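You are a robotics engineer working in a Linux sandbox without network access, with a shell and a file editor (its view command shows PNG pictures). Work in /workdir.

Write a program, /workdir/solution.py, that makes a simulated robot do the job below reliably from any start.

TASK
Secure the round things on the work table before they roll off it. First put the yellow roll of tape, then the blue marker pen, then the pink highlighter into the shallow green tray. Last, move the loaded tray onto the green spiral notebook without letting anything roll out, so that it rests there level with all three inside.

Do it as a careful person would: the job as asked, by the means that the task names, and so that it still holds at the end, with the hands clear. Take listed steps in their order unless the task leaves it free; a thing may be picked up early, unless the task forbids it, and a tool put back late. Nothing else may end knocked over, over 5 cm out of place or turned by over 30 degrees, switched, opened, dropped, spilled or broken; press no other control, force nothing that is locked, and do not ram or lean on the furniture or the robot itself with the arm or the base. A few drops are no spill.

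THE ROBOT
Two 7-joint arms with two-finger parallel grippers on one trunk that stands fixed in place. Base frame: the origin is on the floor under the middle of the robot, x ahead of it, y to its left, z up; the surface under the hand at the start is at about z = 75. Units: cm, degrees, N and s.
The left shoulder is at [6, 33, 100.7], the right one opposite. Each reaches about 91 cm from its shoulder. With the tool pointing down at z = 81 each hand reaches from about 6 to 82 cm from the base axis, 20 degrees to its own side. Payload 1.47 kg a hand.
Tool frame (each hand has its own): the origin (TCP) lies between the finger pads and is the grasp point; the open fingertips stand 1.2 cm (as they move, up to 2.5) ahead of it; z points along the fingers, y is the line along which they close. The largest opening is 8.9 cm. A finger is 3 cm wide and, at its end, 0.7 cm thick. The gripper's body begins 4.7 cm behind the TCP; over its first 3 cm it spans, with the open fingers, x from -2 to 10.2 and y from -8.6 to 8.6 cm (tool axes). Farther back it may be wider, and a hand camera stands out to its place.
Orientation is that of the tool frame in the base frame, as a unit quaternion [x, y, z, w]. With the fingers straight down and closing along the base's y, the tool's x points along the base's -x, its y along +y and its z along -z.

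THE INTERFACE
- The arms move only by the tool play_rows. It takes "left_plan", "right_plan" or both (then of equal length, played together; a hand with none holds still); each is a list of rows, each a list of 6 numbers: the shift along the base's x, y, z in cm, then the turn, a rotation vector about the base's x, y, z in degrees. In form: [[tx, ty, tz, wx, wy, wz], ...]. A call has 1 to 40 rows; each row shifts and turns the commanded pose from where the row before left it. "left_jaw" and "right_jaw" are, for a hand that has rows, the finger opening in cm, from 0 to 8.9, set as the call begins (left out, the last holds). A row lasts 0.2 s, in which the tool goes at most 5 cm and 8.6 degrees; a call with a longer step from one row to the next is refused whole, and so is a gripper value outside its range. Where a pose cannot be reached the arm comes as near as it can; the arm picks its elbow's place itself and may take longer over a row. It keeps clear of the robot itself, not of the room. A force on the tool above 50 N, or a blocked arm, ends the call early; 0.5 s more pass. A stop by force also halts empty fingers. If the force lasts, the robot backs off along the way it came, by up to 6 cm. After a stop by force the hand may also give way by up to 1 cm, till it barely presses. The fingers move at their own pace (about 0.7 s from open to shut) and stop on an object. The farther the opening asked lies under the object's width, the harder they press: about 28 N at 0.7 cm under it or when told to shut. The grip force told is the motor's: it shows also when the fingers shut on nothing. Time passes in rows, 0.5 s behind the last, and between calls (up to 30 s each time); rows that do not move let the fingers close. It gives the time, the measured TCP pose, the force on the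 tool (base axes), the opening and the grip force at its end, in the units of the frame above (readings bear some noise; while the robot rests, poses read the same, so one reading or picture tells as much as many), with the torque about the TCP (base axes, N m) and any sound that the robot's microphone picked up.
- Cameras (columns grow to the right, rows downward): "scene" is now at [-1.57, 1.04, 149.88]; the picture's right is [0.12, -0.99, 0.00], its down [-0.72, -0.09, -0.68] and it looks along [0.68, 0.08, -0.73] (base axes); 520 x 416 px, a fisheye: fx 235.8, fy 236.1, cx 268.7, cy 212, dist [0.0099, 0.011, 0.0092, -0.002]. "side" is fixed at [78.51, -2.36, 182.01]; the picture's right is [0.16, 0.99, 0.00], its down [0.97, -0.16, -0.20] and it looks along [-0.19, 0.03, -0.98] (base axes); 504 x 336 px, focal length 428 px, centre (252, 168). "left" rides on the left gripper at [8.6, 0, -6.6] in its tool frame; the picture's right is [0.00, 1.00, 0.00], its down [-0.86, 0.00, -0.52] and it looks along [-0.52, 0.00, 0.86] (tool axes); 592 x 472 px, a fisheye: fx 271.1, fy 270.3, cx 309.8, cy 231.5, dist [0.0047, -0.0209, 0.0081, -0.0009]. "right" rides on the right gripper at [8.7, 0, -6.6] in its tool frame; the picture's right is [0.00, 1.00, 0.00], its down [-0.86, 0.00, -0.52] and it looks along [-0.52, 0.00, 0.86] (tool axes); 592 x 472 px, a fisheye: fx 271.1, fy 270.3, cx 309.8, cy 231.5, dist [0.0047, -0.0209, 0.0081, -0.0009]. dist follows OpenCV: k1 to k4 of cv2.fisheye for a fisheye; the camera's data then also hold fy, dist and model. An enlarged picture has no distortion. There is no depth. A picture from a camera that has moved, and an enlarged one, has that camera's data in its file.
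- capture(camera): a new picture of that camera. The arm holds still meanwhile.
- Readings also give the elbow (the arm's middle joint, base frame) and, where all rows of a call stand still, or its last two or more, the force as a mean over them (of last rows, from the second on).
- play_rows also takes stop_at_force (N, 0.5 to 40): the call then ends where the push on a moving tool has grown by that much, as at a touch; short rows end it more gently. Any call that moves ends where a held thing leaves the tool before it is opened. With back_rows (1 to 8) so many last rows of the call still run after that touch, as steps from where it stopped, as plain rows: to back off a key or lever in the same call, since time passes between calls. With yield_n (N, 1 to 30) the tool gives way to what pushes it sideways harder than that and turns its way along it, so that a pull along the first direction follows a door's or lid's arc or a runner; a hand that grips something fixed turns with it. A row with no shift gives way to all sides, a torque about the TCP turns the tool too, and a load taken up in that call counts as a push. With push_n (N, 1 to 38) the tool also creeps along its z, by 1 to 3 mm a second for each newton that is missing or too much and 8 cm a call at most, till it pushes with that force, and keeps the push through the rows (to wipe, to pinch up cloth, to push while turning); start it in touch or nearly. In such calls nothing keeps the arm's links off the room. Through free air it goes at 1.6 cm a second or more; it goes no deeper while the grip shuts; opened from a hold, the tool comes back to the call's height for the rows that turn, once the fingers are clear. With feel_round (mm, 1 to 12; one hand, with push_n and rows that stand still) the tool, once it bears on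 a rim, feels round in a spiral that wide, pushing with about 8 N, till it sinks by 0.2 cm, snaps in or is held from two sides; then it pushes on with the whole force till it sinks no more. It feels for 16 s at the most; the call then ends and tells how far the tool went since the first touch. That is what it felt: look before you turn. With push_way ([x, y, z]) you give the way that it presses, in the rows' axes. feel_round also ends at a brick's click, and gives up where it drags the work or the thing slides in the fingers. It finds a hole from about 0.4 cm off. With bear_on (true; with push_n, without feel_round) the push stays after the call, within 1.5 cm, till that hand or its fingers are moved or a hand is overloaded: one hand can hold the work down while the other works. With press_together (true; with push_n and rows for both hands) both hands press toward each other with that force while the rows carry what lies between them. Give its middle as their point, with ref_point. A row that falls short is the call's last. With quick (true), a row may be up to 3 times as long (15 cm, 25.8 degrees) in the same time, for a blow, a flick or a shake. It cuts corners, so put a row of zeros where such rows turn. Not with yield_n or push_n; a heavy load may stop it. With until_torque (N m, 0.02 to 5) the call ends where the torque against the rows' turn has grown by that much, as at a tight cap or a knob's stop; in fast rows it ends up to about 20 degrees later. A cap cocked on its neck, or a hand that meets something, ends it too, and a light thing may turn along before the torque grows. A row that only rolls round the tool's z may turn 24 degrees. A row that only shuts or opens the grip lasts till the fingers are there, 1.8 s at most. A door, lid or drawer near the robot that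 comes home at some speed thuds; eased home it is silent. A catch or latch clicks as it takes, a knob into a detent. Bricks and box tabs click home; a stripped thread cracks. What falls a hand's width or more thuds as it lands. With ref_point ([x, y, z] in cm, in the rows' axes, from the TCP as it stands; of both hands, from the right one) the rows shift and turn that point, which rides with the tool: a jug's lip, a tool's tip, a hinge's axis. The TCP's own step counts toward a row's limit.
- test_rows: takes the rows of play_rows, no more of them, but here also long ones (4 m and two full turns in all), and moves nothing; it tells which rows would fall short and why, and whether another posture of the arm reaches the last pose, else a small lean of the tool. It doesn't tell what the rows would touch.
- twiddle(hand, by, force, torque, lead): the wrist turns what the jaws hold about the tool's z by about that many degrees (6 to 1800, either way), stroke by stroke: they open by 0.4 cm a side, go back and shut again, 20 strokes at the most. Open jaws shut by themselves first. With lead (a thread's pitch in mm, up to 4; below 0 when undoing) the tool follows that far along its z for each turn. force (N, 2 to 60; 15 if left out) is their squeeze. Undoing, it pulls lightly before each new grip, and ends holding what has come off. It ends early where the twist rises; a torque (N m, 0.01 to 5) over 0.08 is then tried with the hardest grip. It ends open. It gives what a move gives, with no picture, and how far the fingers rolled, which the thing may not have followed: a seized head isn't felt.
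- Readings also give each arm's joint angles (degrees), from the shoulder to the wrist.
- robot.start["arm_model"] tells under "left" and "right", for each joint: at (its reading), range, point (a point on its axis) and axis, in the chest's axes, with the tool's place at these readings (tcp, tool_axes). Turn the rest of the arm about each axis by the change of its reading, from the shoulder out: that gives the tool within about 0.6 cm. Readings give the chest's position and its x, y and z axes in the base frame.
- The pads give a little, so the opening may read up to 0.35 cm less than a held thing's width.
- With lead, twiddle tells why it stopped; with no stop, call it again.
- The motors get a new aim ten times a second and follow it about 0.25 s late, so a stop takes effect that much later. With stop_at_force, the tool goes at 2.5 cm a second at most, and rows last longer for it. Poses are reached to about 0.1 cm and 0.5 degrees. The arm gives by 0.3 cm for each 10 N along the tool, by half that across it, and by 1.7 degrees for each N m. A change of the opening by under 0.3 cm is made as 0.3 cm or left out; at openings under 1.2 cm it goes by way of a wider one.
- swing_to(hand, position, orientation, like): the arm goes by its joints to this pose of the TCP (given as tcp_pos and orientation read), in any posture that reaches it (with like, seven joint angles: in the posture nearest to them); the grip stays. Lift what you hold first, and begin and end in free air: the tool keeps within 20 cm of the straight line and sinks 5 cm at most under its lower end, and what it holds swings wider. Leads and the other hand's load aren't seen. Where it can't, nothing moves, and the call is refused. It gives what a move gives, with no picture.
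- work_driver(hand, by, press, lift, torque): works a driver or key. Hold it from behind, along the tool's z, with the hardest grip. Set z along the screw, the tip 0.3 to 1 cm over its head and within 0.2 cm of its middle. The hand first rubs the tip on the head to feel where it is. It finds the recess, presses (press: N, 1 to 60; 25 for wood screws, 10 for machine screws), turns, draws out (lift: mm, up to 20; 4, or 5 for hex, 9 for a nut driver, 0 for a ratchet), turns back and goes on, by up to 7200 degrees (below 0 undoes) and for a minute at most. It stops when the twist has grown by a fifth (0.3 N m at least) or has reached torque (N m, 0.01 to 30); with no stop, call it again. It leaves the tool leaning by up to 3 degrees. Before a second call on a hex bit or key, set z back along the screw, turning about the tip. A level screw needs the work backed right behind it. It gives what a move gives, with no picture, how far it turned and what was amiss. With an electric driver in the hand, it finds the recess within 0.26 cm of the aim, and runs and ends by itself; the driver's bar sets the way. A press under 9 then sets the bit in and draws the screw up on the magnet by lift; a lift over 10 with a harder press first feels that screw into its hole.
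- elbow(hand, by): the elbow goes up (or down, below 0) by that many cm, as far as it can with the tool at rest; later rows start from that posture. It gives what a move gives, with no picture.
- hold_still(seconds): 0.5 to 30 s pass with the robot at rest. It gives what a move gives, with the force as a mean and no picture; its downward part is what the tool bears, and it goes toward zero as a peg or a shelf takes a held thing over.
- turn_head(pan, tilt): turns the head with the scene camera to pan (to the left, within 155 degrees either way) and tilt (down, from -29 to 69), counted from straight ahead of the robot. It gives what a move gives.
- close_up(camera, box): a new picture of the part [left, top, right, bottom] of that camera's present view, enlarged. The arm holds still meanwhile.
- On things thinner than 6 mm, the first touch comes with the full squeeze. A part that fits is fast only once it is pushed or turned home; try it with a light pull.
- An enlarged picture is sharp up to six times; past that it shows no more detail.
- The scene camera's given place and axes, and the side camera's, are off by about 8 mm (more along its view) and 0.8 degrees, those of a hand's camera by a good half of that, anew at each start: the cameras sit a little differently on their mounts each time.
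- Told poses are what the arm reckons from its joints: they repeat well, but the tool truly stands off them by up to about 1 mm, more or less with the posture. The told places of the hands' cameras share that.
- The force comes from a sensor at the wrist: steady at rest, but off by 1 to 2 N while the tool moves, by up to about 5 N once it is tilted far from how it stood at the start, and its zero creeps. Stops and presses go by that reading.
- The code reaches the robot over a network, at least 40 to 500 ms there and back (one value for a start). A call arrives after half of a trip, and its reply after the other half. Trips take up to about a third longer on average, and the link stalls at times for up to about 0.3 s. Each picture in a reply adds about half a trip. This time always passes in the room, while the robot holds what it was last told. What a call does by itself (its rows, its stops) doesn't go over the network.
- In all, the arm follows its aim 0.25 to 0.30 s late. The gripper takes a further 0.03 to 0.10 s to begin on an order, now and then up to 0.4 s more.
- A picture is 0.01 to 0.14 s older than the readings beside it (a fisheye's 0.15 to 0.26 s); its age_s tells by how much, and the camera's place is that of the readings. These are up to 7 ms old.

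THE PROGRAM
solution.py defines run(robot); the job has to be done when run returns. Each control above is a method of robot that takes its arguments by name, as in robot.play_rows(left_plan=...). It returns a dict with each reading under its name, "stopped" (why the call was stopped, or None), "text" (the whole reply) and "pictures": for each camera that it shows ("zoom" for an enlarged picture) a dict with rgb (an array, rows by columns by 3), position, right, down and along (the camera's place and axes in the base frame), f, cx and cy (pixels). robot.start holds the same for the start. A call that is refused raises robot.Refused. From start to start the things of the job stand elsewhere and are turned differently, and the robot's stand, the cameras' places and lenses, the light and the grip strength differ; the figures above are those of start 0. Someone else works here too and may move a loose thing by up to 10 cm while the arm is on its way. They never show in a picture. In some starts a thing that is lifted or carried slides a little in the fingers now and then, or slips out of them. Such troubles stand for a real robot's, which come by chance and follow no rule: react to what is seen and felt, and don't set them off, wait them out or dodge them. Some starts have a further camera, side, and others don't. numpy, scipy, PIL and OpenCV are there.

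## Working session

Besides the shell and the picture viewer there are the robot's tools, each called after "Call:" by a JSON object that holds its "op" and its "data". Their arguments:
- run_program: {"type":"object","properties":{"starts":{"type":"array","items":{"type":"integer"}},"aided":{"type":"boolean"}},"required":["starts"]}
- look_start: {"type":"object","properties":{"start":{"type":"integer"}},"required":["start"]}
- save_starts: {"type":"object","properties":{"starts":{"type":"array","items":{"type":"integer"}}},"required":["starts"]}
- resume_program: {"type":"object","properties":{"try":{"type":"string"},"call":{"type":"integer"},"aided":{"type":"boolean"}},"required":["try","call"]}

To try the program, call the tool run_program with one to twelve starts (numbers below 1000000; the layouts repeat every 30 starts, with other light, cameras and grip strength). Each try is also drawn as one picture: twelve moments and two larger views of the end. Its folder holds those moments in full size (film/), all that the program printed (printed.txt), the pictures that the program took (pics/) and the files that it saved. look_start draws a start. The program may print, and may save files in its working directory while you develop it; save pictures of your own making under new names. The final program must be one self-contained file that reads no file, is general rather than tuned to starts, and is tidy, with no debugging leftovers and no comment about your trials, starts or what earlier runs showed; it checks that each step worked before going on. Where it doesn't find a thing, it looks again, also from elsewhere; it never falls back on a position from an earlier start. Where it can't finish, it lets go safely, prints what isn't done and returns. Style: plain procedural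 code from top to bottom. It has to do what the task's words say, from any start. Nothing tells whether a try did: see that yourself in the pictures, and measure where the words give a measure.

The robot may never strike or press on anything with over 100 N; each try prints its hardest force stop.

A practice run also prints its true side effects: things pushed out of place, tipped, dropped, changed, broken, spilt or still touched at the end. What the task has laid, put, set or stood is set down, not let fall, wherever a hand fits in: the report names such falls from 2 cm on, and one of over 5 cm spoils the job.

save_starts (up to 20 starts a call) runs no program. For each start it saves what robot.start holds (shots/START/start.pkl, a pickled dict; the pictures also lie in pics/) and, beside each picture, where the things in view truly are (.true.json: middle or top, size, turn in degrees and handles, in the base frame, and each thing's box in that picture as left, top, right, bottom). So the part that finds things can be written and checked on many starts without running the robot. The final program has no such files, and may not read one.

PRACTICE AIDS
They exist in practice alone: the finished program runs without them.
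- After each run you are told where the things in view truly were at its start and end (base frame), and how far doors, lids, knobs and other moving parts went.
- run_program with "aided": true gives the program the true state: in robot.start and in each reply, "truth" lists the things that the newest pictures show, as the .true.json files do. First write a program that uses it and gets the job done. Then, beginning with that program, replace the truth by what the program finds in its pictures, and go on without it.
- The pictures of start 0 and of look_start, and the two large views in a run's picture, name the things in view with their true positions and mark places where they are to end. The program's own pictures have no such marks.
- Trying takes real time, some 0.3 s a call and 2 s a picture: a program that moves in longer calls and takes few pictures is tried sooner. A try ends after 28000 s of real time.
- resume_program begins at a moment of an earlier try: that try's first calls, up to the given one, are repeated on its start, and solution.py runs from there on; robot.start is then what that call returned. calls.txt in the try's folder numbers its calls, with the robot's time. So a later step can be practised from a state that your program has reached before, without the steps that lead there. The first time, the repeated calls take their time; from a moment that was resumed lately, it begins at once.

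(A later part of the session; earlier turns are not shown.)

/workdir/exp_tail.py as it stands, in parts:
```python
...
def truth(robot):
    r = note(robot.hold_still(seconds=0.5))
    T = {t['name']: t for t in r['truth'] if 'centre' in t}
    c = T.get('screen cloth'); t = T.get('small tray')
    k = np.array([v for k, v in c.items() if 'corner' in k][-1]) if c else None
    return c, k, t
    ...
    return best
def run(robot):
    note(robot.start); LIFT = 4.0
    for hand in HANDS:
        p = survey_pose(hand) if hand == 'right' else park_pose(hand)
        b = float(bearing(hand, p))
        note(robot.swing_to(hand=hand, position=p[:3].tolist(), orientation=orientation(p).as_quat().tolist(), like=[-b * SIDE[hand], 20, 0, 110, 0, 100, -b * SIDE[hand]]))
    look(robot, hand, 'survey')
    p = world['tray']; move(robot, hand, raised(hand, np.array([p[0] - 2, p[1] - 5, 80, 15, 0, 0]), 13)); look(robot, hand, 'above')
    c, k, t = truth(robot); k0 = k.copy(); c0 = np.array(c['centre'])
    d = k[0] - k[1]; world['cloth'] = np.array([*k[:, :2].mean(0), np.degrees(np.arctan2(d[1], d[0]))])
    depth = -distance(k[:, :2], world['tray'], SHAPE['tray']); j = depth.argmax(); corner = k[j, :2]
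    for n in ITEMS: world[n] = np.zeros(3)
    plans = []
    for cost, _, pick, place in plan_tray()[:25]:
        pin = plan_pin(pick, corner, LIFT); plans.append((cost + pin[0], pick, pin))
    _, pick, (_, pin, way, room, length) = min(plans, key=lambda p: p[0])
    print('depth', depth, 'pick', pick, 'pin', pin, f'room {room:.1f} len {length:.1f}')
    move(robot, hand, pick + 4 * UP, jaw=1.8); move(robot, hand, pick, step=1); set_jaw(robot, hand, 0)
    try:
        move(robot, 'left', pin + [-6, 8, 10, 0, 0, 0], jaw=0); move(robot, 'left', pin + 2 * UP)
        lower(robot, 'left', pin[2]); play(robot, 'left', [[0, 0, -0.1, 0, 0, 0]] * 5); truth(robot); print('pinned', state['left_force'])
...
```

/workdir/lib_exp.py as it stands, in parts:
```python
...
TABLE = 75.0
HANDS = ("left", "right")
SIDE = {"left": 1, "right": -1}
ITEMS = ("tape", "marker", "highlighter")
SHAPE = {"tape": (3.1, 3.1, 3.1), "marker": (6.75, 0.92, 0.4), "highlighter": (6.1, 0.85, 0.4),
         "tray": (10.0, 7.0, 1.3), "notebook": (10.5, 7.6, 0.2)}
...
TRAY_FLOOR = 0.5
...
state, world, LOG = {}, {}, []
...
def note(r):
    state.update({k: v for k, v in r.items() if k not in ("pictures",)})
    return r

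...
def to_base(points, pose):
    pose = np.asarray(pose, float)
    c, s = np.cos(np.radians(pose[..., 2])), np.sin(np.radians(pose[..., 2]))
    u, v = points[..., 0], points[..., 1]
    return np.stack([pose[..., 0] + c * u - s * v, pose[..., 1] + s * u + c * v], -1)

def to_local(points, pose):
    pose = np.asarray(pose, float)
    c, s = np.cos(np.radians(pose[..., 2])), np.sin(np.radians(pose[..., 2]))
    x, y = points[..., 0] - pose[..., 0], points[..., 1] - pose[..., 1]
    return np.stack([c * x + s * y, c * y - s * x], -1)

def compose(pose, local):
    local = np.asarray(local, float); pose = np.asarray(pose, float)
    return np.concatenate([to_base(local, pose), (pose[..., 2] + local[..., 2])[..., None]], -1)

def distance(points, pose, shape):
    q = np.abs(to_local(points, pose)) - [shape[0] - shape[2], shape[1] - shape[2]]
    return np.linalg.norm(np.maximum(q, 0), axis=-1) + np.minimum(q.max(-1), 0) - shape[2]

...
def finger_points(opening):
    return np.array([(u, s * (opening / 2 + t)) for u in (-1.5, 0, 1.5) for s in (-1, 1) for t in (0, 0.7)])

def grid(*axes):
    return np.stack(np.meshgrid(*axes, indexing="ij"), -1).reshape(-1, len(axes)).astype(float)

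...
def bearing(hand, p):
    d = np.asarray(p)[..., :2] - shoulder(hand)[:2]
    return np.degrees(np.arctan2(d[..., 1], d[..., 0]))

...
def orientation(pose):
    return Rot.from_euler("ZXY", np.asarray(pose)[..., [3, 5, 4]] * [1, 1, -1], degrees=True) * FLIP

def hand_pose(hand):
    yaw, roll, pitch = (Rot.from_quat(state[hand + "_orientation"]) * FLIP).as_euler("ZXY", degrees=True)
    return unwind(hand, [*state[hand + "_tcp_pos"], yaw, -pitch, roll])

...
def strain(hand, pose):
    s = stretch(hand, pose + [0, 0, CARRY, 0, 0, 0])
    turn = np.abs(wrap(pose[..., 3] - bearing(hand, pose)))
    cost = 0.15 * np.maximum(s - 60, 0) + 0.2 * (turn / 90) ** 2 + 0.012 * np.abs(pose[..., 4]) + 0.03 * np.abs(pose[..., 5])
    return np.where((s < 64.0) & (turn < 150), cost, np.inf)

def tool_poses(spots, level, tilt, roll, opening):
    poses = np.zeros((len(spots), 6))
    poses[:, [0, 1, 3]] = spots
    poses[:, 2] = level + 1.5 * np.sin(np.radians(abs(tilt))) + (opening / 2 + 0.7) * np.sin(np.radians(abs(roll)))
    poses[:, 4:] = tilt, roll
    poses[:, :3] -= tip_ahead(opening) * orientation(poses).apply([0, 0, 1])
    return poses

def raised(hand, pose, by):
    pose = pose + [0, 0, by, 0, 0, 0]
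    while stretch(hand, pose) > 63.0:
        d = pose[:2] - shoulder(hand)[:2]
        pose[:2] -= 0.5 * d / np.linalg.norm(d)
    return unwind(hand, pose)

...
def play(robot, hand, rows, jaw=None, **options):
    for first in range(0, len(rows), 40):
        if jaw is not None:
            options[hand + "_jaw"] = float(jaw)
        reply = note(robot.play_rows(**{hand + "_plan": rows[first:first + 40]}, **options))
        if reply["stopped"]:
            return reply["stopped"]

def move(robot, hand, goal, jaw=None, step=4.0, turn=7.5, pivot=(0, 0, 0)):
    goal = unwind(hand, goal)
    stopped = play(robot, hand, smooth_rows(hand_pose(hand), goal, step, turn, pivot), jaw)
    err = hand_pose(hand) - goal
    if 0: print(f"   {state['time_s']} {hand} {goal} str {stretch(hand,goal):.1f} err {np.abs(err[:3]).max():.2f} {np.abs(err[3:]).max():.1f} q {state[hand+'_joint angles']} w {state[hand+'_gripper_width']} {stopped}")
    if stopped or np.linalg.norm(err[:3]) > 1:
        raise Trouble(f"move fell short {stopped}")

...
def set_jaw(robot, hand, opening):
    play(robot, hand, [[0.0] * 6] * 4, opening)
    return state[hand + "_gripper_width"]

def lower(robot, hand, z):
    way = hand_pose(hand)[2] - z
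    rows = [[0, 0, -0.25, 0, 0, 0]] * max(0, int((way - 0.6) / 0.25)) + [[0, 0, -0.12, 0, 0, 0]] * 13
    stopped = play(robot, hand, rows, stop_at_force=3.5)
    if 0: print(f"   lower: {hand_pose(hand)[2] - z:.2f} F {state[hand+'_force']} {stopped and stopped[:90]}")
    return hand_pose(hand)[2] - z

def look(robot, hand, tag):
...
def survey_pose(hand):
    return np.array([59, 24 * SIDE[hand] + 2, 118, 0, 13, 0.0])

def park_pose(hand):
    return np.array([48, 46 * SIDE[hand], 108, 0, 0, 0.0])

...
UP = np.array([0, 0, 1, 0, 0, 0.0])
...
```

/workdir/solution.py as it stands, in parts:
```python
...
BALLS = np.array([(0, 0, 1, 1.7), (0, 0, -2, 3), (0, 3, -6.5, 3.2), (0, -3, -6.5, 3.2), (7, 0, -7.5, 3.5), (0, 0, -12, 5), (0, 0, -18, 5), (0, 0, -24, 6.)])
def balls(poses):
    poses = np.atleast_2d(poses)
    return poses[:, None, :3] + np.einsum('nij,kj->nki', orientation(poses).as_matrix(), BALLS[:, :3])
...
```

Call:
{"op": "run_program", "data": {"starts": [2,16,22,23,28,0], "aided": true}}

```text
start 2: the program ran to its end; ended at 68 s after 40 calls; force stops 0; side effects: screen cloth was pushed out of place; picture: runs/009_start2/film.png
truly, at the start (base frame, cm): insulating tape middle [48.6, 39.9, 75.9], turned 61.0 degrees; small tray top [64.7, 4.0, 75.5], turned -166.0 degrees; marker pen middle [68.4, 42.0, 75.9], turned 99.0 degrees; highlighter middle [43.8, 12.9, 75.8], turned 122.0 degrees; small tray middle [64.7, 4.0, 76.3], turned -166.0 degrees; notebook middle [51.3, -17.9, 75.6], turned 94.0 degrees; screen cloth middle [76.7, 1.2, 75.1], its own corners [[82.2, 10.7, 75.1], [68.6, 6.7, 75.0], [71.5, -7.4, 75.1], [85.4, -3.5, 75.1]], 100% lying open; gadget drawer middle [58.7, -0.5, 62.3], slid to 0.0 (shut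 0.0, open 32.8); table phone plug middle [77.5, 38.5, 75.3], turned -87.0 degrees; white charger middle [78.0, 47.8, 76.3], turned -95.0 degrees; blue phone middle [75.0, 25.0, 75.4], turned 4.0 degrees; power bank middle [76.8, 60.3, 76.5], turned -100.0 degrees; table wide usb plug middle [82.5, 47.4, 76.4], turned -95.0 degrees
truly, at the end (base frame, cm): insulating tape middle [48.6, 39.9, 75.9], turned 61.0 degrees; small tray top [52.1, 4.8, 76.4], turned -165.0 degrees; marker pen middle [68.4, 42.0, 75.9], turned 99.0 degrees; highlighter middle [43.8, 13.0, 75.9], turned 123.0 degrees; small tray middle [52.1, 4.7, 77.2], turned -165.0 degrees; notebook middle [51.3, -17.9, 75.6], turned 94.0 degrees; screen cloth middle [67.2, 2.9, 75.2], its own corners [[67.7, 12.7, 75.1], [60.2, 6.7, 75.9], [64.9, -6.3, 75.1], [76.7, 1.8, 75.1]], 91% lying open; gadget drawer middle [58.7, -0.5, 62.3], slid to 0.0 (shut 0.0, open 32.8); blue phone middle [75.0, 25.0, 75.4], turned 4.0 degrees; empty cable box middle [87.8, 14.8, 76.3], turned -176.0 degrees; lamp head middle [95.5, 3.4, 100.7], turned to -0.4 degrees (shut -20.0, open 50.0); white charger middle [78.0, 47.8, 76.3], turned -95.0 degrees; table phone plug middle [77.5, 38.5, 75.3], turned -87.0 degrees
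truly, parts that move: gadget drawer slides from 0 (shut) to 328 (open) mm: 0 at the start, 0 to 0 on the way, 0 at the end; lamp head turns from -20 (shut) to 50 (open) degrees: -0.4 at the start, -0.4 to -0.4 on the way, -0.4 at the end; lamp button slides from 0 (shut) to 2 (open) mm: -0 at the start, -0 to -0 on the way, -0 at the end; blue phone power key slides from 0 (shut) to 1 (open) mm: -0 at the start, -0 to -0 on the way, -0 at the end
depth [ -8.6    5.32  -5.71 -10.32] pick [66.35 -2.6  78.24 14.    0.    0.  ] pin [ 79.47   7.6   77.82 -59.81  40.     0.  ] room 1.7 len 11.7
pinned [0.4, 0.2, 5.3]
1:F0.2,-1.0 z1.3 t0 | 2:F0.2,-0.7 z2.8 t0 | 4:F0.1,-0.7 z4.0 t0 | 5:F1.0,-1.2 z4.0 t0 | 6:F3.7,-2.3 z3.9 t1 | 7:F6.6,-3.1 z3.9 t2 | 8:F6.8,-2.8 z3.7 t1 | 10:F9.6,-3.7 z3.7 t2 | 11:F10.0,-3.6 z3.5 t1 | 12:F0.4,-0.9 z3.9 t0
cloth moved [-10.    1.6   0.6] [16.06  9.08  7.13 10.79] [-3.3, 0.2, 5.6]

start 16: the program ran to its end; ended at 73 s after 38 calls; force stops 0; side effects: none; picture: runs/009_start16/film.png
truly, at the start (base frame, cm): insulating tape middle [38.8, 10.6, 75.9], turned 20.0 degrees; small tray top [63.7, -1.5, 75.5], turned -117.0 degrees; marker pen middle [53.2, 36.0, 75.9], turned 50.0 degrees; highlighter middle [46.2, -13.9, 75.8], turned 101.0 degrees; small tray middle [63.7, -1.5, 76.3], turned -117.0 degrees; notebook middle [64.7, -24.6, 75.6], turned -99.0 degrees; blue phone middle [70.0, 25.0, 75.4], turned 4.0 degrees; screen cloth middle [71.7, 1.2, 75.1], its own corners [[77.1, 10.7, 75.1], [63.6, 6.8, 75.0], [66.5, -7.4, 75.0], [80.4, -3.4, 75.1]], 100% lying open; gadget drawer middle [53.7, -0.5, 62.3], slid to 0.0 (shut 0.0, open 32.8)
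truly, at the end (base frame, cm): insulating tape middle [38.8, 10.6, 75.9], turned 20.0 degrees; small tray top [52.8, -2.2, 76.4], turned -117.0 degrees; marker pen middle [53.2, 36.0, 75.9], turned 50.0 degrees; highlighter middle [46.2, -13.9, 75.9], turned 101.0 degrees; small tray middle [52.8, -2.2, 77.2], turned -117.0 degrees; notebook middle [64.7, -24.6, 75.6], turned -99.0 degrees; screen cloth middle [69.9, 1.4, 75.1], its own corners [[76.9, 9.5, 75.1], [63.2, 8.1, 75.1], [63.2, -6.0, 75.1], [77.5, -4.4, 75.1]], 100% lying open; gadget drawer middle [53.7, -0.5, 62.3], slid to 0.0 (shut 0.0, open 32.8); blue phone middle [70.0, 25.0, 75.4], turned 4.0 degrees; white charger middle [73.0, 47.8, 76.3], turned -95.0 degrees; empty cable box middle [82.8, 14.8, 76.3], turned -176.0 degrees; table phone plug middle [72.5, 38.5, 75.3], turned -87.0 degrees; power bank middle [71.8, 60.3, 76.5], turned -100.0 degrees
truly, parts that move: gadget drawer slides from 0 (shut) to 328 (open) mm: 0 at the start, 0 to 0 on the way, 0 at the end; lamp head turns from -20 (shut) to 50 (open) degrees: -0.4 at the start, -0.4 to -0.4 on the way, -0.4 at the end; lamp button slides from 0 (shut) to 2 (open) mm: -0 at the start, -0 to -0 on the way, -0 at the end
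depth [-6.98  2.65  1.83 -8.74] pick [57.64  1.59 78.24 63.    0.    0.  ] pin [ 75.3    8.06  77.79 -40.02  20.     0.  ] room 1.5 len 12.4
pinned [-0.8, -0.1, 5.8]
1:F0.8,-1.1 z1.3 t1 | 2:F3.9,-2.8 z2.5 t3 | 4:F4.1,-2.8 z3.1 t6 | 5:F0.1,-0.6 z3.8 t1 | 6:F0.2,-0.9 z3.7 t1 | 7:F1.7,-1.2 z3.6 t2 | 8:F2.7,-1.9 z3.5 t1 | 10:F6.3,-2.3 z3.3 t2 | 11:F0.1,-0.8 z0.1 t2
cloth moved [-1.8  0.2  0. ] [1.4  1.36 3.59 3.07] [-0.3, 0.1, 5.7]

start 22: the program crashed; ended at 36 s after 19 calls; force stops 0; side effects: screen cloth is still touched; picture: runs/009_start22/film.png
truly, at the start (base frame, cm): insulating tape middle [44.0, 43.1, 75.9], turned -83.0 degrees; small tray top [66.8, -3.7, 75.5], turned 80.0 degrees; marker pen middle [50.6, 28.0, 75.9], turned -13.0 degrees; highlighter middle [43.8, 10.7, 75.8], turned 31.0 degrees; small tray middle [66.8, -3.7, 76.3], turned 80.0 degrees; notebook middle [57.5, -33.7, 75.6], turned 142.0 degrees; gadget drawer middle [58.7, -5.5, 62.3], slid to 0.0 (shut 0.0, open 32.8); screen cloth middle [76.7, -3.8, 75.1], its own corners [[82.2, 5.7, 75.1], [68.6, 1.8, 75.0], [71.5, -12.4, 75.1], [85.4, -8.5, 75.1]], 100% lying open
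truly, at the end (base frame, cm): insulating tape middle [44.0, 43.1, 75.9], turned -83.0 degrees; small tray top [65.2, -3.4, 75.5], turned 80.0 degrees; marker pen middle [50.6, 28.0, 75.9], turned -13.0 degrees; highlighter middle [43.8, 10.7, 75.8], turned 31.0 degrees; small tray middle [65.2, -3.4, 76.3], turned 80.0 degrees; notebook middle [57.5, -33.7, 75.6], turned 142.0 degrees; screen cloth middle [76.9, -3.8, 75.1], its own corners [[82.3, 5.6, 75.1], [68.8, 1.8, 75.0], [71.6, -12.3, 75.1], [85.5, -8.5, 75.1]], 100% lying open; empty cable box middle [87.8, 9.8, 76.3], turned -176.0 degrees; gadget drawer middle [58.7, -5.5, 62.3], slid to 0.0 (shut 0.0, open 32.8); cordless reading lamp middle [100.0, -2.0, 87.5], turned -95.0 degrees; blue phone middle [75.0, 20.0, 75.4], turned 4.0 degrees; lamp head middle [95.5, -1.6, 100.7], turned to -0.4 degrees (shut -20.0, open 50.0); wooden phone stand middle [102.5, -18.1, 80.9], turned -100.0 degrees; table phone plug middle [77.5, 33.5, 75.3], turned -87.0 degrees; table charging cable middle [97.9, 29.8, 75.2]; table wide usb plug middle [82.5, 42.4, 76.4], turned -95.0 degrees
truly, parts that move: gadget drawer slides from 0 (shut) to 328 (open) mm: 0 at the start, 0 to 0 on the way, 0 at the end; lamp head turns from -20 (shut) to 50 (open) degrees: -0.4 at the start, -0.4 to -0.4 on the way, -0.4 at the end; lamp button slides from 0 (shut) to 2 (open) mm: -0 at the start, -0 to -0 on the way, -0 at the end
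depth [ -7.17   4.27   0.86 -12.15] pick [60.1  -2.52 78.24 80.    0.    0.  ] pin [ 80.01  -0.53  77.82 -44.75  40.     0.  ] room 1.8 len 13.0
pinned [-1.0, -0.2, 5.8]
slip 33.6 move fell short None ['1:F0.0,-1.0 z1.3 t0']
Traceback (most recent call last):
  File "solution.py", line 379, in run
    set_jaw(robot, hand, 1.8); move(robot, hand, hand_pose(hand) + 10 * UP)
                               ~~~~^^^^^^^^^^^^^^^^^^^^^^^^^^^^^^^^^^^^^^^^
  File "solution.py", line 144, in move
    raise Trouble(f"move fell short {stopped}")
<run_path>.Trouble: move fell short None

start 23: the program ran to its end; ended at 76 s after 40 calls; force stops 0; side effects: none; picture: runs/009_start23/film.png
truly, at the start (base frame, cm): insulating tape middle [39.0, 7.8, 75.9], turned 121.0 degrees; small tray top [60.9, -4.4, 75.5], turned -7.0 degrees; marker pen middle [61.8, 30.9, 75.9], turned -80.0 degrees; highlighter middle [43.1, -7.6, 75.8], turned -35.0 degrees; small tray middle [60.9, -4.4, 76.3], turned -7.0 degrees; notebook middle [50.6, -31.3, 75.6], turned 91.0 degrees; screen cloth middle [71.7, -8.8, 75.1], its own corners [[77.2, 0.7, 75.1], [63.6, -3.2, 75.0], [66.5, -17.4, 75.1], [80.4, -13.5, 75.1]], 100% lying open; gadget drawer middle [53.7, -10.5, 62.3], slid to 0.0 (shut 0.0, open 32.8); blue phone middle [70.0, 15.0, 75.4], turned 4.0 degrees; lamp head middle [90.5, -6.6, 100.7], turned to -0.4 degrees (shut -20.0, open 50.0); table phone plug middle [72.5, 28.5, 75.3], turned -87.0 degrees
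truly, at the end (base frame, cm): insulating tape middle [39.0, 7.8, 75.9], turned 121.0 degrees; small tray top [49.5, -0.9, 76.5], turned -7.0 degrees; marker pen middle [61.8, 30.9, 75.9], turned -80.0 degrees; highlighter middle [43.1, -7.6, 75.9], turned -35.0 degrees; small tray middle [49.6, -0.9, 77.3], turned -7.0 degrees; notebook middle [50.6, -31.3, 75.6], turned 91.0 degrees; screen cloth middle [71.0, -7.4, 75.2], its own corners [[77.8, 0.2, 75.1], [65.5, 0.1, 75.5], [63.4, -13.9, 75.1], [77.7, -14.1, 75.1]], 97% lying open; gadget drawer middle [53.7, -10.5, 62.3], slid to 0.0 (shut 0.0, open 32.8); blue phone power key middle [66.3, 13.1, 75.4], slid to -0.0 (shut 0.0, open 0.1); blue phone middle [70.0, 15.0, 75.4], turned 4.0 degrees; empty cable box middle [82.8, 4.8, 76.3], turned -176.0 degrees; power bank middle [71.8, 50.3, 76.5], turned -100.0 degrees; white charger middle [73.0, 37.8, 76.3], turned -95.0 degrees; lamp head middle [90.5, -6.6, 100.7], turned to -0.4 degrees (shut -20.0, open 50.0); table wide usb plug middle [77.5, 37.4, 76.4], turned -95.0 degrees; table phone plug middle [72.5, 28.5, 75.3], turned -87.0 degrees
truly, parts that move: gadget drawer slides from 0 (shut) to 328 (open) mm: 0 at the start, 0 to 0 on the way, 0 at the end; lamp head turns from -20 (shut) to 50 (open) degrees: -0.4 at the start, -0.4 to -0.4 on the way, -0.4 at the end; lamp button slides from 0 (shut) to 2 (open) mm: -0 at the start, -0 to -0 on the way, -0 at the end; blue phone power key slides from 0 (shut) to 1 (open) mm: -0 at the start, -0 to -0 on the way, -0 at the end
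depth [ -5.69   5.48  -5.22 -10.5 ] pick [ 60.07 -11.15  78.24  -7.     0.     0.  ] pin [ 75.57  -5.17  77.82 -69.48  40.     0.  ] room 1.5 len 13.0
pinned [-0.4, -1.4, 5.0]
1:F0.4,-1.2 z1.3 t0 | 2:F0.5,-1.0 z2.8 t0 | 4:F0.4,-1.4 z3.9 t0 | 5:F0.6,-1.4 z4.0 t0 | 6:F0.4,-1.0 z3.9 t0 | 7:F2.2,-1.6 z4.0 t1 | 8:F4.7,-2.5 z3.9 t1 | 10:F10.0,-4.0 z3.6 t2 | 11:F0.6,-0.8 z0.5 t1 | 12:F0.4,-1.0 z0.5 t0
cloth moved [-0.7  1.4  0.1] [0.54 3.94 4.75 2.67] [-0.6, -0.8, 5.0]

start 28: the program crashed; ended at 23 s after 10 calls; force stops 0; side effects: tray is still touched; picture: runs/009_start28/film.png
truly, at the start (base frame, cm): insulating tape middle [56.4, 10.8, 75.9], turned 177.0 degrees; small tray top [66.8, -1.8, 75.5], turned -175.0 degrees; marker pen middle [63.5, 25.7, 75.9], turned 60.0 degrees; highlighter middle [41.9, 0.8, 75.8], turned -106.0 degrees; small tray middle [66.8, -1.8, 76.3], turned -175.0 degrees; notebook middle [73.2, -34.0, 75.6], turned 37.0 degrees; table phone plug middle [77.5, 28.5, 75.3], turned -87.0 degrees; blue phone middle [75.0, 15.0, 75.4], turned 4.0 degrees; white charger middle [78.0, 37.8, 76.3], turned -95.0 degrees; screen cloth middle [76.7, -8.8, 75.1], its own corners [[82.2, 0.7, 75.1], [68.5, -3.2, 75.0], [71.5, -17.4, 75.1], [85.4, -13.5, 75.1]], 100% lying open; table wide usb plug middle [82.5, 37.4, 76.4], turned -95.0 degrees; power bank middle [76.8, 50.3, 76.5], turned -100.0 degrees; gadget drawer middle [58.7, -10.5, 62.3], slid to 0.0 (shut 0.0, open 32.8); lamp head middle [95.5, -6.6, 100.7], turned to -0.4 degrees (shut -20.0, open 50.0); empty cable box middle [87.8, 4.8, 76.3], turned -176.0 degrees
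truly, at the end (base frame, cm): insulating tape middle [56.4, 10.8, 75.9], turned 177.0 degrees; small tray top [66.7, -1.8, 75.5], turned -175.0 degrees; marker pen middle [63.5, 25.7, 75.9], turned 60.0 degrees; highlighter middle [41.9, 0.8, 75.8], turned -106.0 degrees; small tray middle [66.7, -1.8, 76.3], turned -175.0 degrees; notebook middle [73.2, -34.0, 75.6], turned 37.0 degrees; blue phone middle [75.0, 15.0, 75.4], turned 4.0 degrees; screen cloth middle [76.7, -8.8, 75.1], its own corners [[82.1, 0.6, 75.1], [68.5, -3.3, 75.0], [71.4, -17.4, 75.1], [85.3, -13.5, 75.1]], 100% lying open; empty cable box middle [87.8, 4.8, 76.3], turned -176.0 degrees; gadget drawer middle [58.7, -10.5, 62.3], slid to 0.0 (shut 0.0, open 32.8); table phone plug middle [77.5, 28.5, 75.3], turned -87.0 degrees; white charger middle [78.0, 37.8, 76.3], turned -95.0 degrees; table wide usb plug middle [82.5, 37.4, 76.4], turned -95.0 degrees; cordless reading lamp middle [100.0, -7.0, 87.5], turned -95.0 degrees; table charging cable middle [97.9, 24.8, 75.2]; lamp head middle [95.5, -6.6, 100.7], turned to -0.4 degrees (shut -20.0, open 50.0)
truly, parts that move: gadget drawer slides from 0 (shut) to 328 (open) mm: 0 at the start, 0 to 0 on the way, 0 at the end; lamp head turns from -20 (shut) to 50 (open) degrees: -0.4 at the start, -0.4 to -0.4 on the way, -0.4 at the end; lamp button slides from 0 (shut) to 2 (open) mm: -0 at the start, -0 to -0 on the way, -0 at the end
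depth [ -5.56   5.46  -8.95 -10.32] pick [65.79  4.94 78.46  5.   10.    0.  ] pin [ 73.26 -13.26  77.82 -14.14  40.     0.  ] room 1.6 len 12.2
Traceback (most recent call last):
  File "solution.py", line 366, in run
    move(robot, 'left', pin + [-6, 8, 10, 0, 0, 0], jaw=0); move(robot, 'left', pin + 2 * UP)
    ~~~~^^^^^^^^^^^^^^^^^^^^^^^^^^^^^^^^^^^^^^^^^^^^^^^^^^
  File "solution.py", line 144, in move
    raise Trouble(f"move fell short {stopped}")
<run_path>.Trouble: move fell short None

During handling of the above exception, another exception occurred:

Traceback (most recent call last):
  File "solution.py", line 378, in run
    print('slip', state['time_s'], e, log)
                                      ^^^
UnboundLocalError: cannot access local variable 'log' where it is not associated with a value

start 0: the program ran to its end; ended at 62 s after 36 calls; force stops 0; side effects: none; picture: runs/009_start0/film.png
truly, at the start (base frame, cm): insulating tape middle [58.9, 20.7, 75.9], turned -136.0 degrees; small tray top [66.0, -8.2, 75.5], turned -155.0 degrees; marker pen middle [64.7, 36.1, 75.9], turned -4.0 degrees; highlighter middle [58.9, -28.0, 75.8], turned 27.0 degrees; small tray middle [66.0, -8.2, 76.3], turned -155.0 degrees; notebook middle [76.3, -36.3, 75.6], turned 15.0 degrees; blue phone middle [75.0, 15.0, 75.4], turned 4.0 degrees
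truly, at the end (base frame, cm): insulating tape middle [58.9, 20.7, 75.9], turned -136.0 degrees; small tray top [56.2, -9.5, 75.5], turned -154.0 degrees; marker pen middle [64.7, 36.1, 75.9], turned -4.0 degrees; highlighter middle [58.9, -28.0, 75.8], turned 27.0 degrees; small tray middle [56.1, -9.5, 76.3], turned -154.0 degrees; notebook middle [76.3, -36.3, 75.6], turned 15.0 degrees; screen cloth middle [74.3, -8.6, 75.1], its own corners [[80.0, 0.4, 75.1], [66.4, -2.6, 75.1], [68.5, -16.7, 75.1], [82.7, -13.8, 75.1]], 100% lying open; gadget drawer middle [58.7, -10.5, 62.3], slid to 0.0 (shut 0.0, open 32.8); blue phone middle [75.0, 15.0, 75.4], turned 4.0 degrees; empty cable box middle [87.8, 4.8, 76.3], turned -176.0 degrees; lamp head middle [95.5, -6.6, 100.7], turned to -0.4 degrees (shut -20.0, open 50.0); lamp button middle [97.1, -4.0, 77.3], slid to -0.0 (shut 0.0, open 0.2); power bank middle [76.8, 50.3, 76.5], turned -100.0 degrees; cordless reading lamp middle [100.0, -7.0, 87.5], turned -95.0 degrees; white charger middle [78.0, 37.8, 76.3], turned -95.0 degrees
truly, parts that move: lamp head turns from -20 (shut) to 50 (open) degrees: -0.4 at the start, -0.4 to -0.4 on the way, -0.4 at the end; gadget drawer slides from 0 (shut) to 328 (open) mm: 0 at the start, 0 to 0 on the way, 0 at the end; lamp button slides from 0 (shut) to 2 (open) mm: -0 at the start, -0 to -0 on the way, -0 at the end
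depth [-8.44  3.66 -3.66 -8.57] pick [ 68.87 -14.36  78.24  25.     0.     0.  ] pin [ 78.6   -0.72  77.82 -45.3   40.     0.  ] room 1.5 len 11.2
pinned [-1.7, -1.2, 4.7]
1:F0.3,-1.4 z1.4 t0 | 2:F0.1,-0.8 z2.9 t1 | 4:F0.4,-1.2 z4.1 t1 | 5:F2.5,-2.1 z4.0 t1 | 6:F6.4,-4.0 z4.0 t2 | 7:F4.1,-2.4 z3.9 t1 | 8:F8.9,-3.8 z3.9 t2 | 10:F0.5,-1.0 z0.1 t0
cloth moved [-2.3  0.2  0. ] [1.92 2.31 3.08 2.72] [-1.4, -1.3, 4.6]
```

```bash
cd /workdir && python3 - <<'E'
s=open('exp_tail.py').read()
s=s[:s.index('def run(robot)')]
open('exp_mid.py','w').write(s+'''
def begin(robot):
    note(robot.start)
    for hand in HANDS:
        p = survey_pose(hand) if hand == 'right' else park_pose(hand)
        b = float(bearing(hand, p))
        note(robot.swing_to(hand=hand, position=p[:3].tolist(), orientation=orientation(p).as_quat().tolist(), like=[-b * SIDE[hand], 20, 0, 110, 0, 100, -b * SIDE[hand]]))
    look(robot, hand, 'survey')
    p = world['tray']; move(robot, hand, raised(hand, np.array([p[0] - 2, p[1] - 5, 80, 15, 0, 0]), 13)); look(robot, hand, 'above')
    for n in ITEMS: world[n] = np.zeros(3)
def local3(k, t):
    return np.c_[to_local(k[:, :2], [*t['centre'][:2], t['yaw']]), k[:, 2] - t['centre'][2]]
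''')
open('exp_tail.py','w').write('''
def run(robot):
    begin(robot); hand = 'right'
    pick = np.array([66.35, -2.6, 78.24, 14, 0, 0])
    move(robot, hand, pick + 4 * UP, jaw=1.8); move(robot, hand, pick, step=1); set_jaw(robot, hand, 0)
    move(robot, 'left', np.array([68, 30, 82, -85, 65, 0]), jaw=8.9)
    for h in (3, 7, 12, 17):
        move(robot, hand, pick + h * UP, step=0.8)
        r = robot.close_up(camera='left', box=[170, 200, 450, 420]); 
        LOG.append(dict(tag=f'h{h}', pic=robot.capture(camera='left')['pictures']['left']))
        c, k, t = truth(robot); print(h, local3(k, t).round(1).tolist(), state['right_force'])
    pickle.dump(LOG, open('log.pkl', 'wb'))
''')
E
cat lib_exp.py exp_mid.py exp_tail.py > solution.py
```

```text
(no output)
```

Call:
{"op": "run_program", "data": {"starts": [2], "aided": true}}

```text
start 2: the program ran to its end; ended at 35 s after 25 calls; force stops 0; side effects: screen cloth was pushed out of place; tray is still touched; picture: runs/010_start2/film.png
truly, at the start (base frame, cm): insulating tape middle [48.6, 39.9, 75.9], turned 61.0 degrees; small tray top [64.7, 4.0, 75.5], turned -166.0 degrees; marker pen middle [68.4, 42.0, 75.9], turned 99.0 degrees; highlighter middle [43.8, 12.9, 75.8], turned 122.0 degrees; small tray middle [64.7, 4.0, 76.3], turned -166.0 degrees; notebook middle [51.3, -17.9, 75.6], turned 94.0 degrees; screen cloth middle [76.7, 1.2, 75.1], its own corners [[82.2, 10.7, 75.1], [68.6, 6.7, 75.0], [71.5, -7.4, 75.1], [85.4, -3.5, 75.1]], 100% lying open; gadget drawer middle [58.7, -0.5, 62.3], slid to 0.0 (shut 0.0, open 32.8); table phone plug middle [77.5, 38.5, 75.3], turned -87.0 degrees; white charger middle [78.0, 47.8, 76.3], turned -95.0 degrees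; blue phone middle [75.0, 25.0, 75.4], turned 4.0 degrees; power bank middle [76.8, 60.3, 76.5], turned -100.0 degrees; table wide usb plug middle [82.5, 47.4, 76.4], turned -95.0 degrees
truly, at the end (base frame, cm): insulating tape middle [48.6, 39.9, 75.9], turned 61.0 degrees; small tray top [64.8, 4.0, 92.6], turned -166.0 degrees; marker pen middle [68.4, 42.0, 75.9], turned 99.0 degrees; highlighter middle [43.8, 12.9, 75.8], turned 122.0 degrees; small tray middle [64.8, 4.0, 93.4], turned -166.0 degrees; notebook middle [51.3, -17.9, 75.6], turned 94.0 degrees; blue phone power key middle [71.3, 23.1, 75.4], slid to -0.0 (shut 0.0, open 0.1); blue phone middle [75.0, 25.0, 75.4], turned 4.0 degrees; table phone plug middle [77.5, 38.5, 75.3], turned -87.0 degrees; screen cloth middle [72.4, 4.3, 82.8], its own corners [[68.1, 7.5, 80.8], [71.5, 5.2, 92.2], [68.3, 4.2, 79.4], [77.7, 3.1, 75.0]], 30% lying open; white charger middle [78.0, 47.8, 76.3], turned -95.0 degrees; table wide usb plug middle [82.5, 47.4, 76.4], turned -95.0 degrees; empty cable box middle [87.8, 14.8, 76.3], turned -176.0 degrees; lamp head middle [95.5, 3.4, 100.7], turned to -0.4 degrees (shut -20.0, open 50.0); table charging cable middle [97.9, 34.8, 75.2]; power bank middle [76.8, 60.3, 76.5], turned -100.0 degrees
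truly, parts that move: gadget drawer slides from 0 (shut) to 328 (open) mm: 0 at the start, 0 to 0 on the way, 0 at the end; lamp head turns from -20 (shut) to 50 (open) degrees: -0.4 at the start, -0.4 to -0.4 on the way, -0.4 at the end; lamp button slides from 0 (shut) to 2 (open) mm: -0 at the start, -0 to -0 on the way, -0 at the end; blue phone power key slides from 0 (shut) to 1 (open) mm: -0 at the start, -0 to -0 on the way, -0 at the end
3 [[-18.5, -2.3, -4.4], [-5.4, -0.9, -1.2], [-3.7, 12.6, -4.4], [-18.1, 12.2, -4.4]] [-0.2, -0.1, -0.8]
7 [[-17.7, -2.5, -8.3], [-6.6, 0.7, -1.2], [-3.4, 12.1, -8.3], [-17.9, 11.9, -8.3]] [-0.1, -0.4, -0.8]
12 [[-9.6, -3.3, -13.0], [-6.7, 0.5, -1.2], [-0.5, 8.2, -11.1], [-14.5, 7.5, -13.2]] [-0.2, -0.1, -1.1]
17 [[-4.0, -2.6, -12.6], [-6.8, 0.5, -1.2], [-3.4, 0.7, -14.0], [-12.3, 4.0, -18.4]] [0.0, 0.0, -1.1]
```

```bash
cd /workdir && ls runs/010_start2/pics && python3 - <<'E'
import cv2,glob,numpy as np
f=sorted(glob.glob('runs/010_start2/pics/*zoom*.png'))
ims=[cv2.resize(cv2.imread(x),(640,500)) for x in f]
cv2.imwrite('v/a.jpg',np.vstack([np.hstack(ims[:2]),np.hstack(ims[2:4])]))
E
```

```text
000_left.json
000_left.png
000_right.json
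000_right.png
000_scene.json
000_scene.png
000_side.json
000_side.png
004_right.json
004_right.png
006_right.json
006_right.png
014_zoom.json
014_zoom.png
015_left.json
015_left.png
019_zoom.json
019_zoom.png
020_left.json
020_left.png
023_zoom.json
023_zoom.png
024_left.json
024_left.png
028_zoom.json
028_zoom.png
029_left.json
029_left.png
```

View /workdir/v/a.jpg

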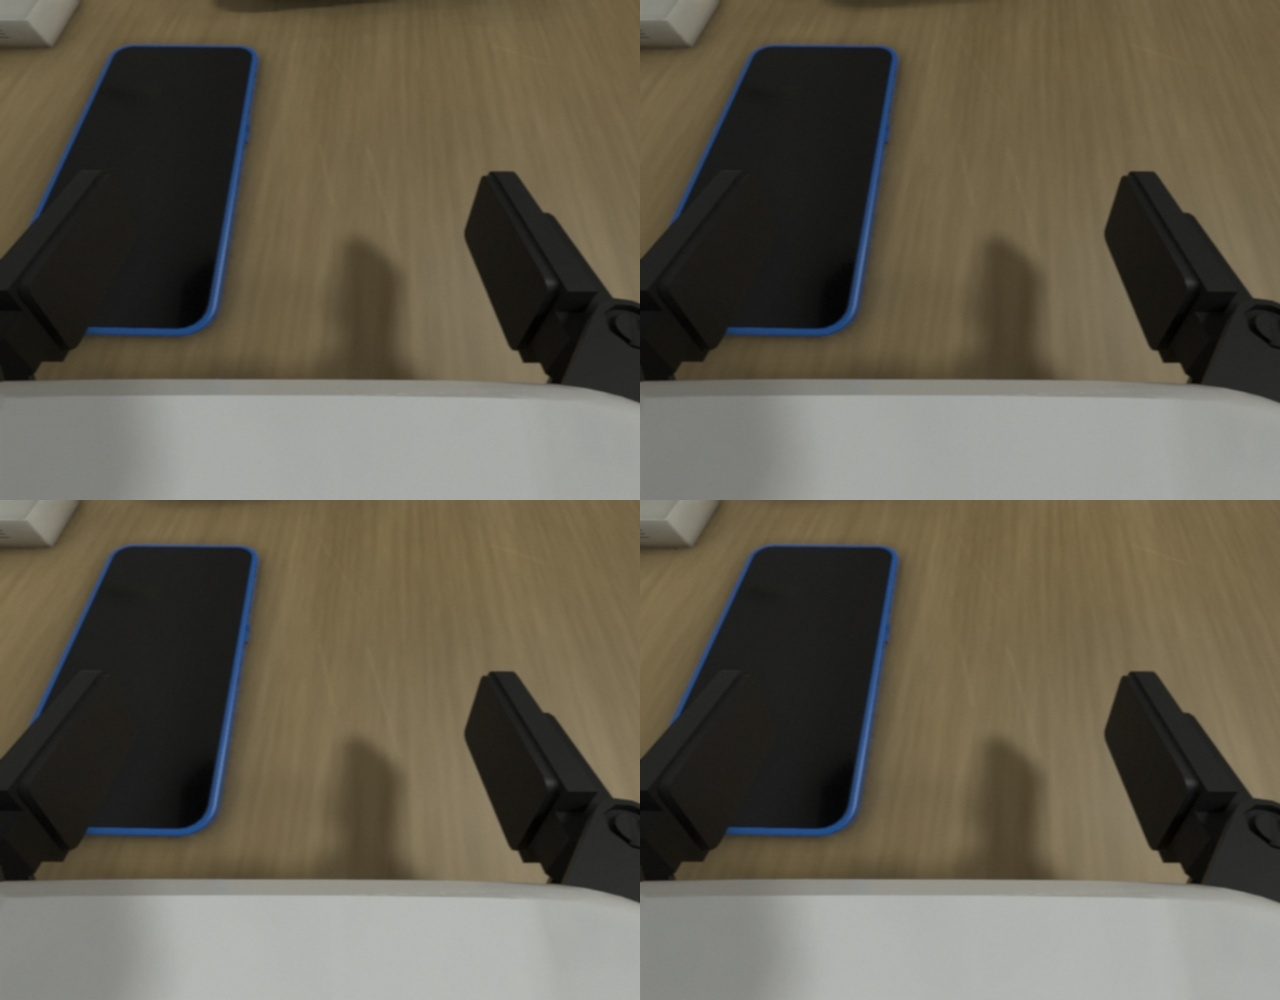

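```bash
cd /workdir && python3 - <<'E'
import cv2,glob,numpy as np
f=sorted(glob.glob('runs/010_start2/pics/0[12]*_left.png'))
ims=[cv2.resize(cv2.imread(x)[0:210,160:460],(600,420),interpolation=cv2.INTER_CUBIC) for x in f]
cv2.imwrite('v/a.jpg',np.vstack([np.hstack(ims[:2]),np.hstack(ims[2:4])]))
E
```

```text
(no output)
```

View /workdir/v/a.jpg

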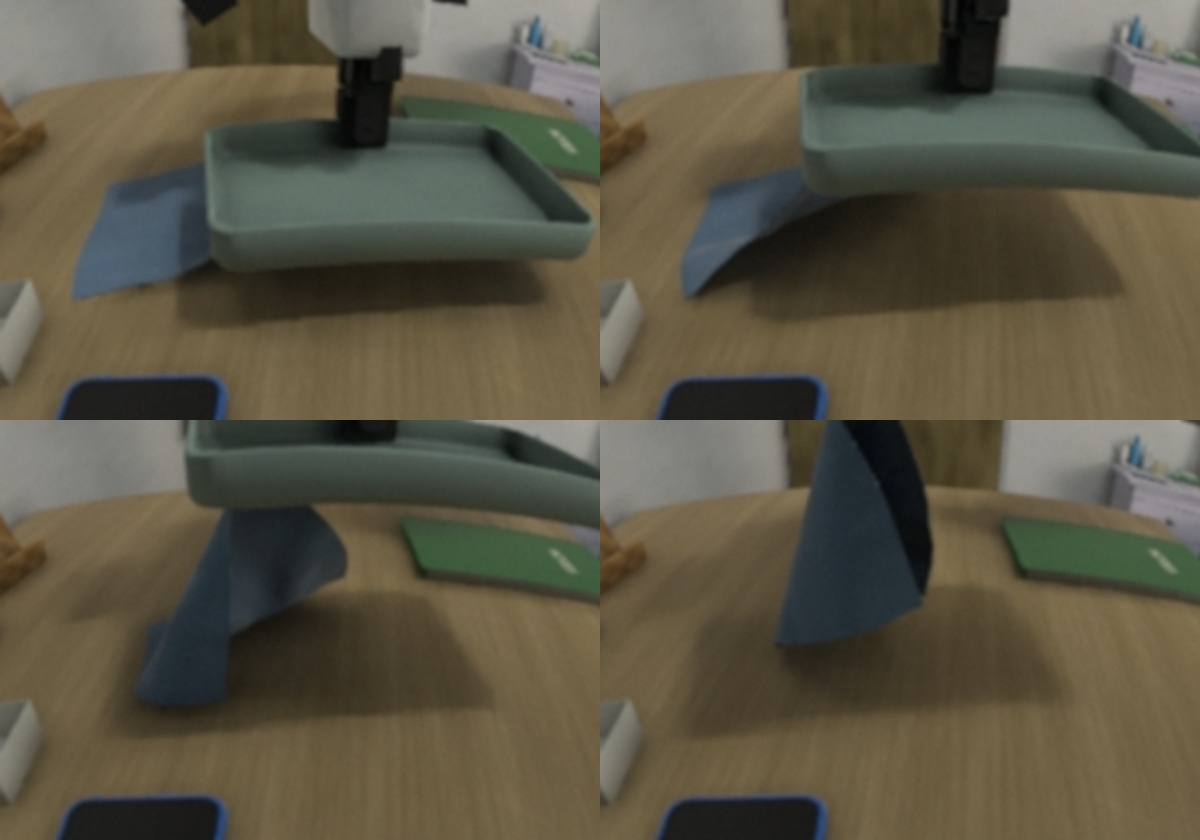

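```bash
cd /workdir && cat > exp_tail.py <<'E'
def plan_free(way, gap):
    grips = []
    for tilt in (0, 10, 20):
        for u, side, flip in itertools.product((0, -1.5, 1.5), (-1, 1), (0, 180)):
            p = tool_poses(compose(world['tray'], [u, 6.8 * side, flip])[None], TABLE + TRAY_FLOOR + 0.3, tilt, 0, 0.4)[0]
            c = strain('left', p) + 0.1 * abs(u)
            if np.isfinite(c): grips.append((c, p))
    spots = to_base(grid(np.arange(-5, 5.1, 1), np.arange(-5, 5.1, 1)), world['cloth'])
    plans = []
    for tilt in (0, 10, 20, 30, 40):
        for turn in (-30, 0, 30):
            s = np.c_[spots, bearing('right', spots) + turn]
            f = to_base(finger_points(gap), s[:, None])
            ok = (distance(f, world['cloth'], SHAPE['cloth']).max(1) < -1) & (distance(f, world['tray'], SHAPE['tray']).min(1) > 1.5)
            if not ok.any(): continue
            poses = tool_poses(s[ok], TABLE, tilt, 0, gap); b = balls(poses)
            tray = (np.hypot(np.maximum(distance(b[..., :2], world['tray'], SHAPE['tray']), 0), np.maximum(b[..., 2] - TABLE - 2.5 - 2, 0)) - BALLS[:, 3])[:, 1:].min(1)
            rel = s[ok, :2] - world['cloth'][:2]
            base = strain('right', poses) + 2 * np.maximum(0.5 - tray, 0) + 0.25 * np.abs(rel[:, 0] * way[1] - rel[:, 1] * way[0]) - 0.08 * rel @ way + 0.01 * tilt
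            for c, p in grips:
                room = (np.linalg.norm(b[:, :, None] - balls(p)[:, None], axis=-1) - BALLS[:, 3, None] - BALLS[:, 3]).min((1, 2))
                cost = base + c + 0.4 * np.maximum(9 - room, 0); i = cost.argmin()
                plans.append((cost[i], p, poses[i], room[i]))
    return sorted(plans, key=lambda p: p[0])
def run(robot):
    begin(robot); LIFT = 3.0; GAP = 2.5; log = []
    c, k, t = truth(robot); k0 = k.copy(); c0 = np.array(c['centre'])
    d = k[0] - k[1]; world['cloth'] = np.array([*k[:, :2].mean(0), np.degrees(np.arctan2(d[1], d[0]))])
    depth = -distance(k[:, :2], world['tray'], SHAPE['tray']); corner = k[depth.argmax(), :2]
    way = corner - world['cloth'][:2]; way /= np.linalg.norm(way)
    _, pick, pin, room = plan_free(way, GAP)[0]
    print('pick', pick, 'pin', pin, f'room {room:.1f}')
    try:
        move(robot, 'right', pin + [-3, -3, 6, 0, 0, 0], jaw=GAP); move(robot, 'right', pin + 1.5 * UP)
        lower(robot, 'right', pin[2]); play(robot, 'right', [[0, 0, -0.1, 0, 0, 0]] * 12, stop_at_force=11); truth(robot); print('pinned', state['right_force'], hand_pose('right') - pin)
        hand = 'left'
        move(robot, hand, pick + [-3, 5, 10, 0, 0, 0], jaw=1.8); move(robot, hand, pick + 3 * UP); move(robot, hand, pick, step=1); set_jaw(robot, hand, 0)
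        for s in range(1, 15):
            move(robot, hand, pick + np.r_[way * 1.0 * s, min(s * 1.0, LIFT), 0, 0, 0], step=0.8)
            c, k, t = truth(robot); F = np.array(state['left_force'])
            log.append(f"{s}:F{np.hypot(*F[:2]):.1f},{F[2]:.1f} z{np.max(k[:,2])-75:.1f} t{t['tilt']}")
            if k[:, 2].max() < 75.9 and s > 2: break
        print(' | '.join(log)); print('cloth moved', np.array(c['centre']) - c0, np.linalg.norm(k - k0, axis=1), state['right_force'])
        move(robot, hand, hand_pose(hand) * (1 - UP) + (pick[2] + 1) * UP, step=0.8); lower(robot, hand, pick[2])
        set_jaw(robot, hand, 1.8); move(robot, hand, hand_pose(hand) + 10 * UP)
        move(robot, 'right', pin + 4 * UP)
    except Trouble as e:
        print('slip', state['time_s'], e, log)
E
cat lib_exp.py exp_mid.py exp_tail.py > solution.py
```

```text
(no output)
```

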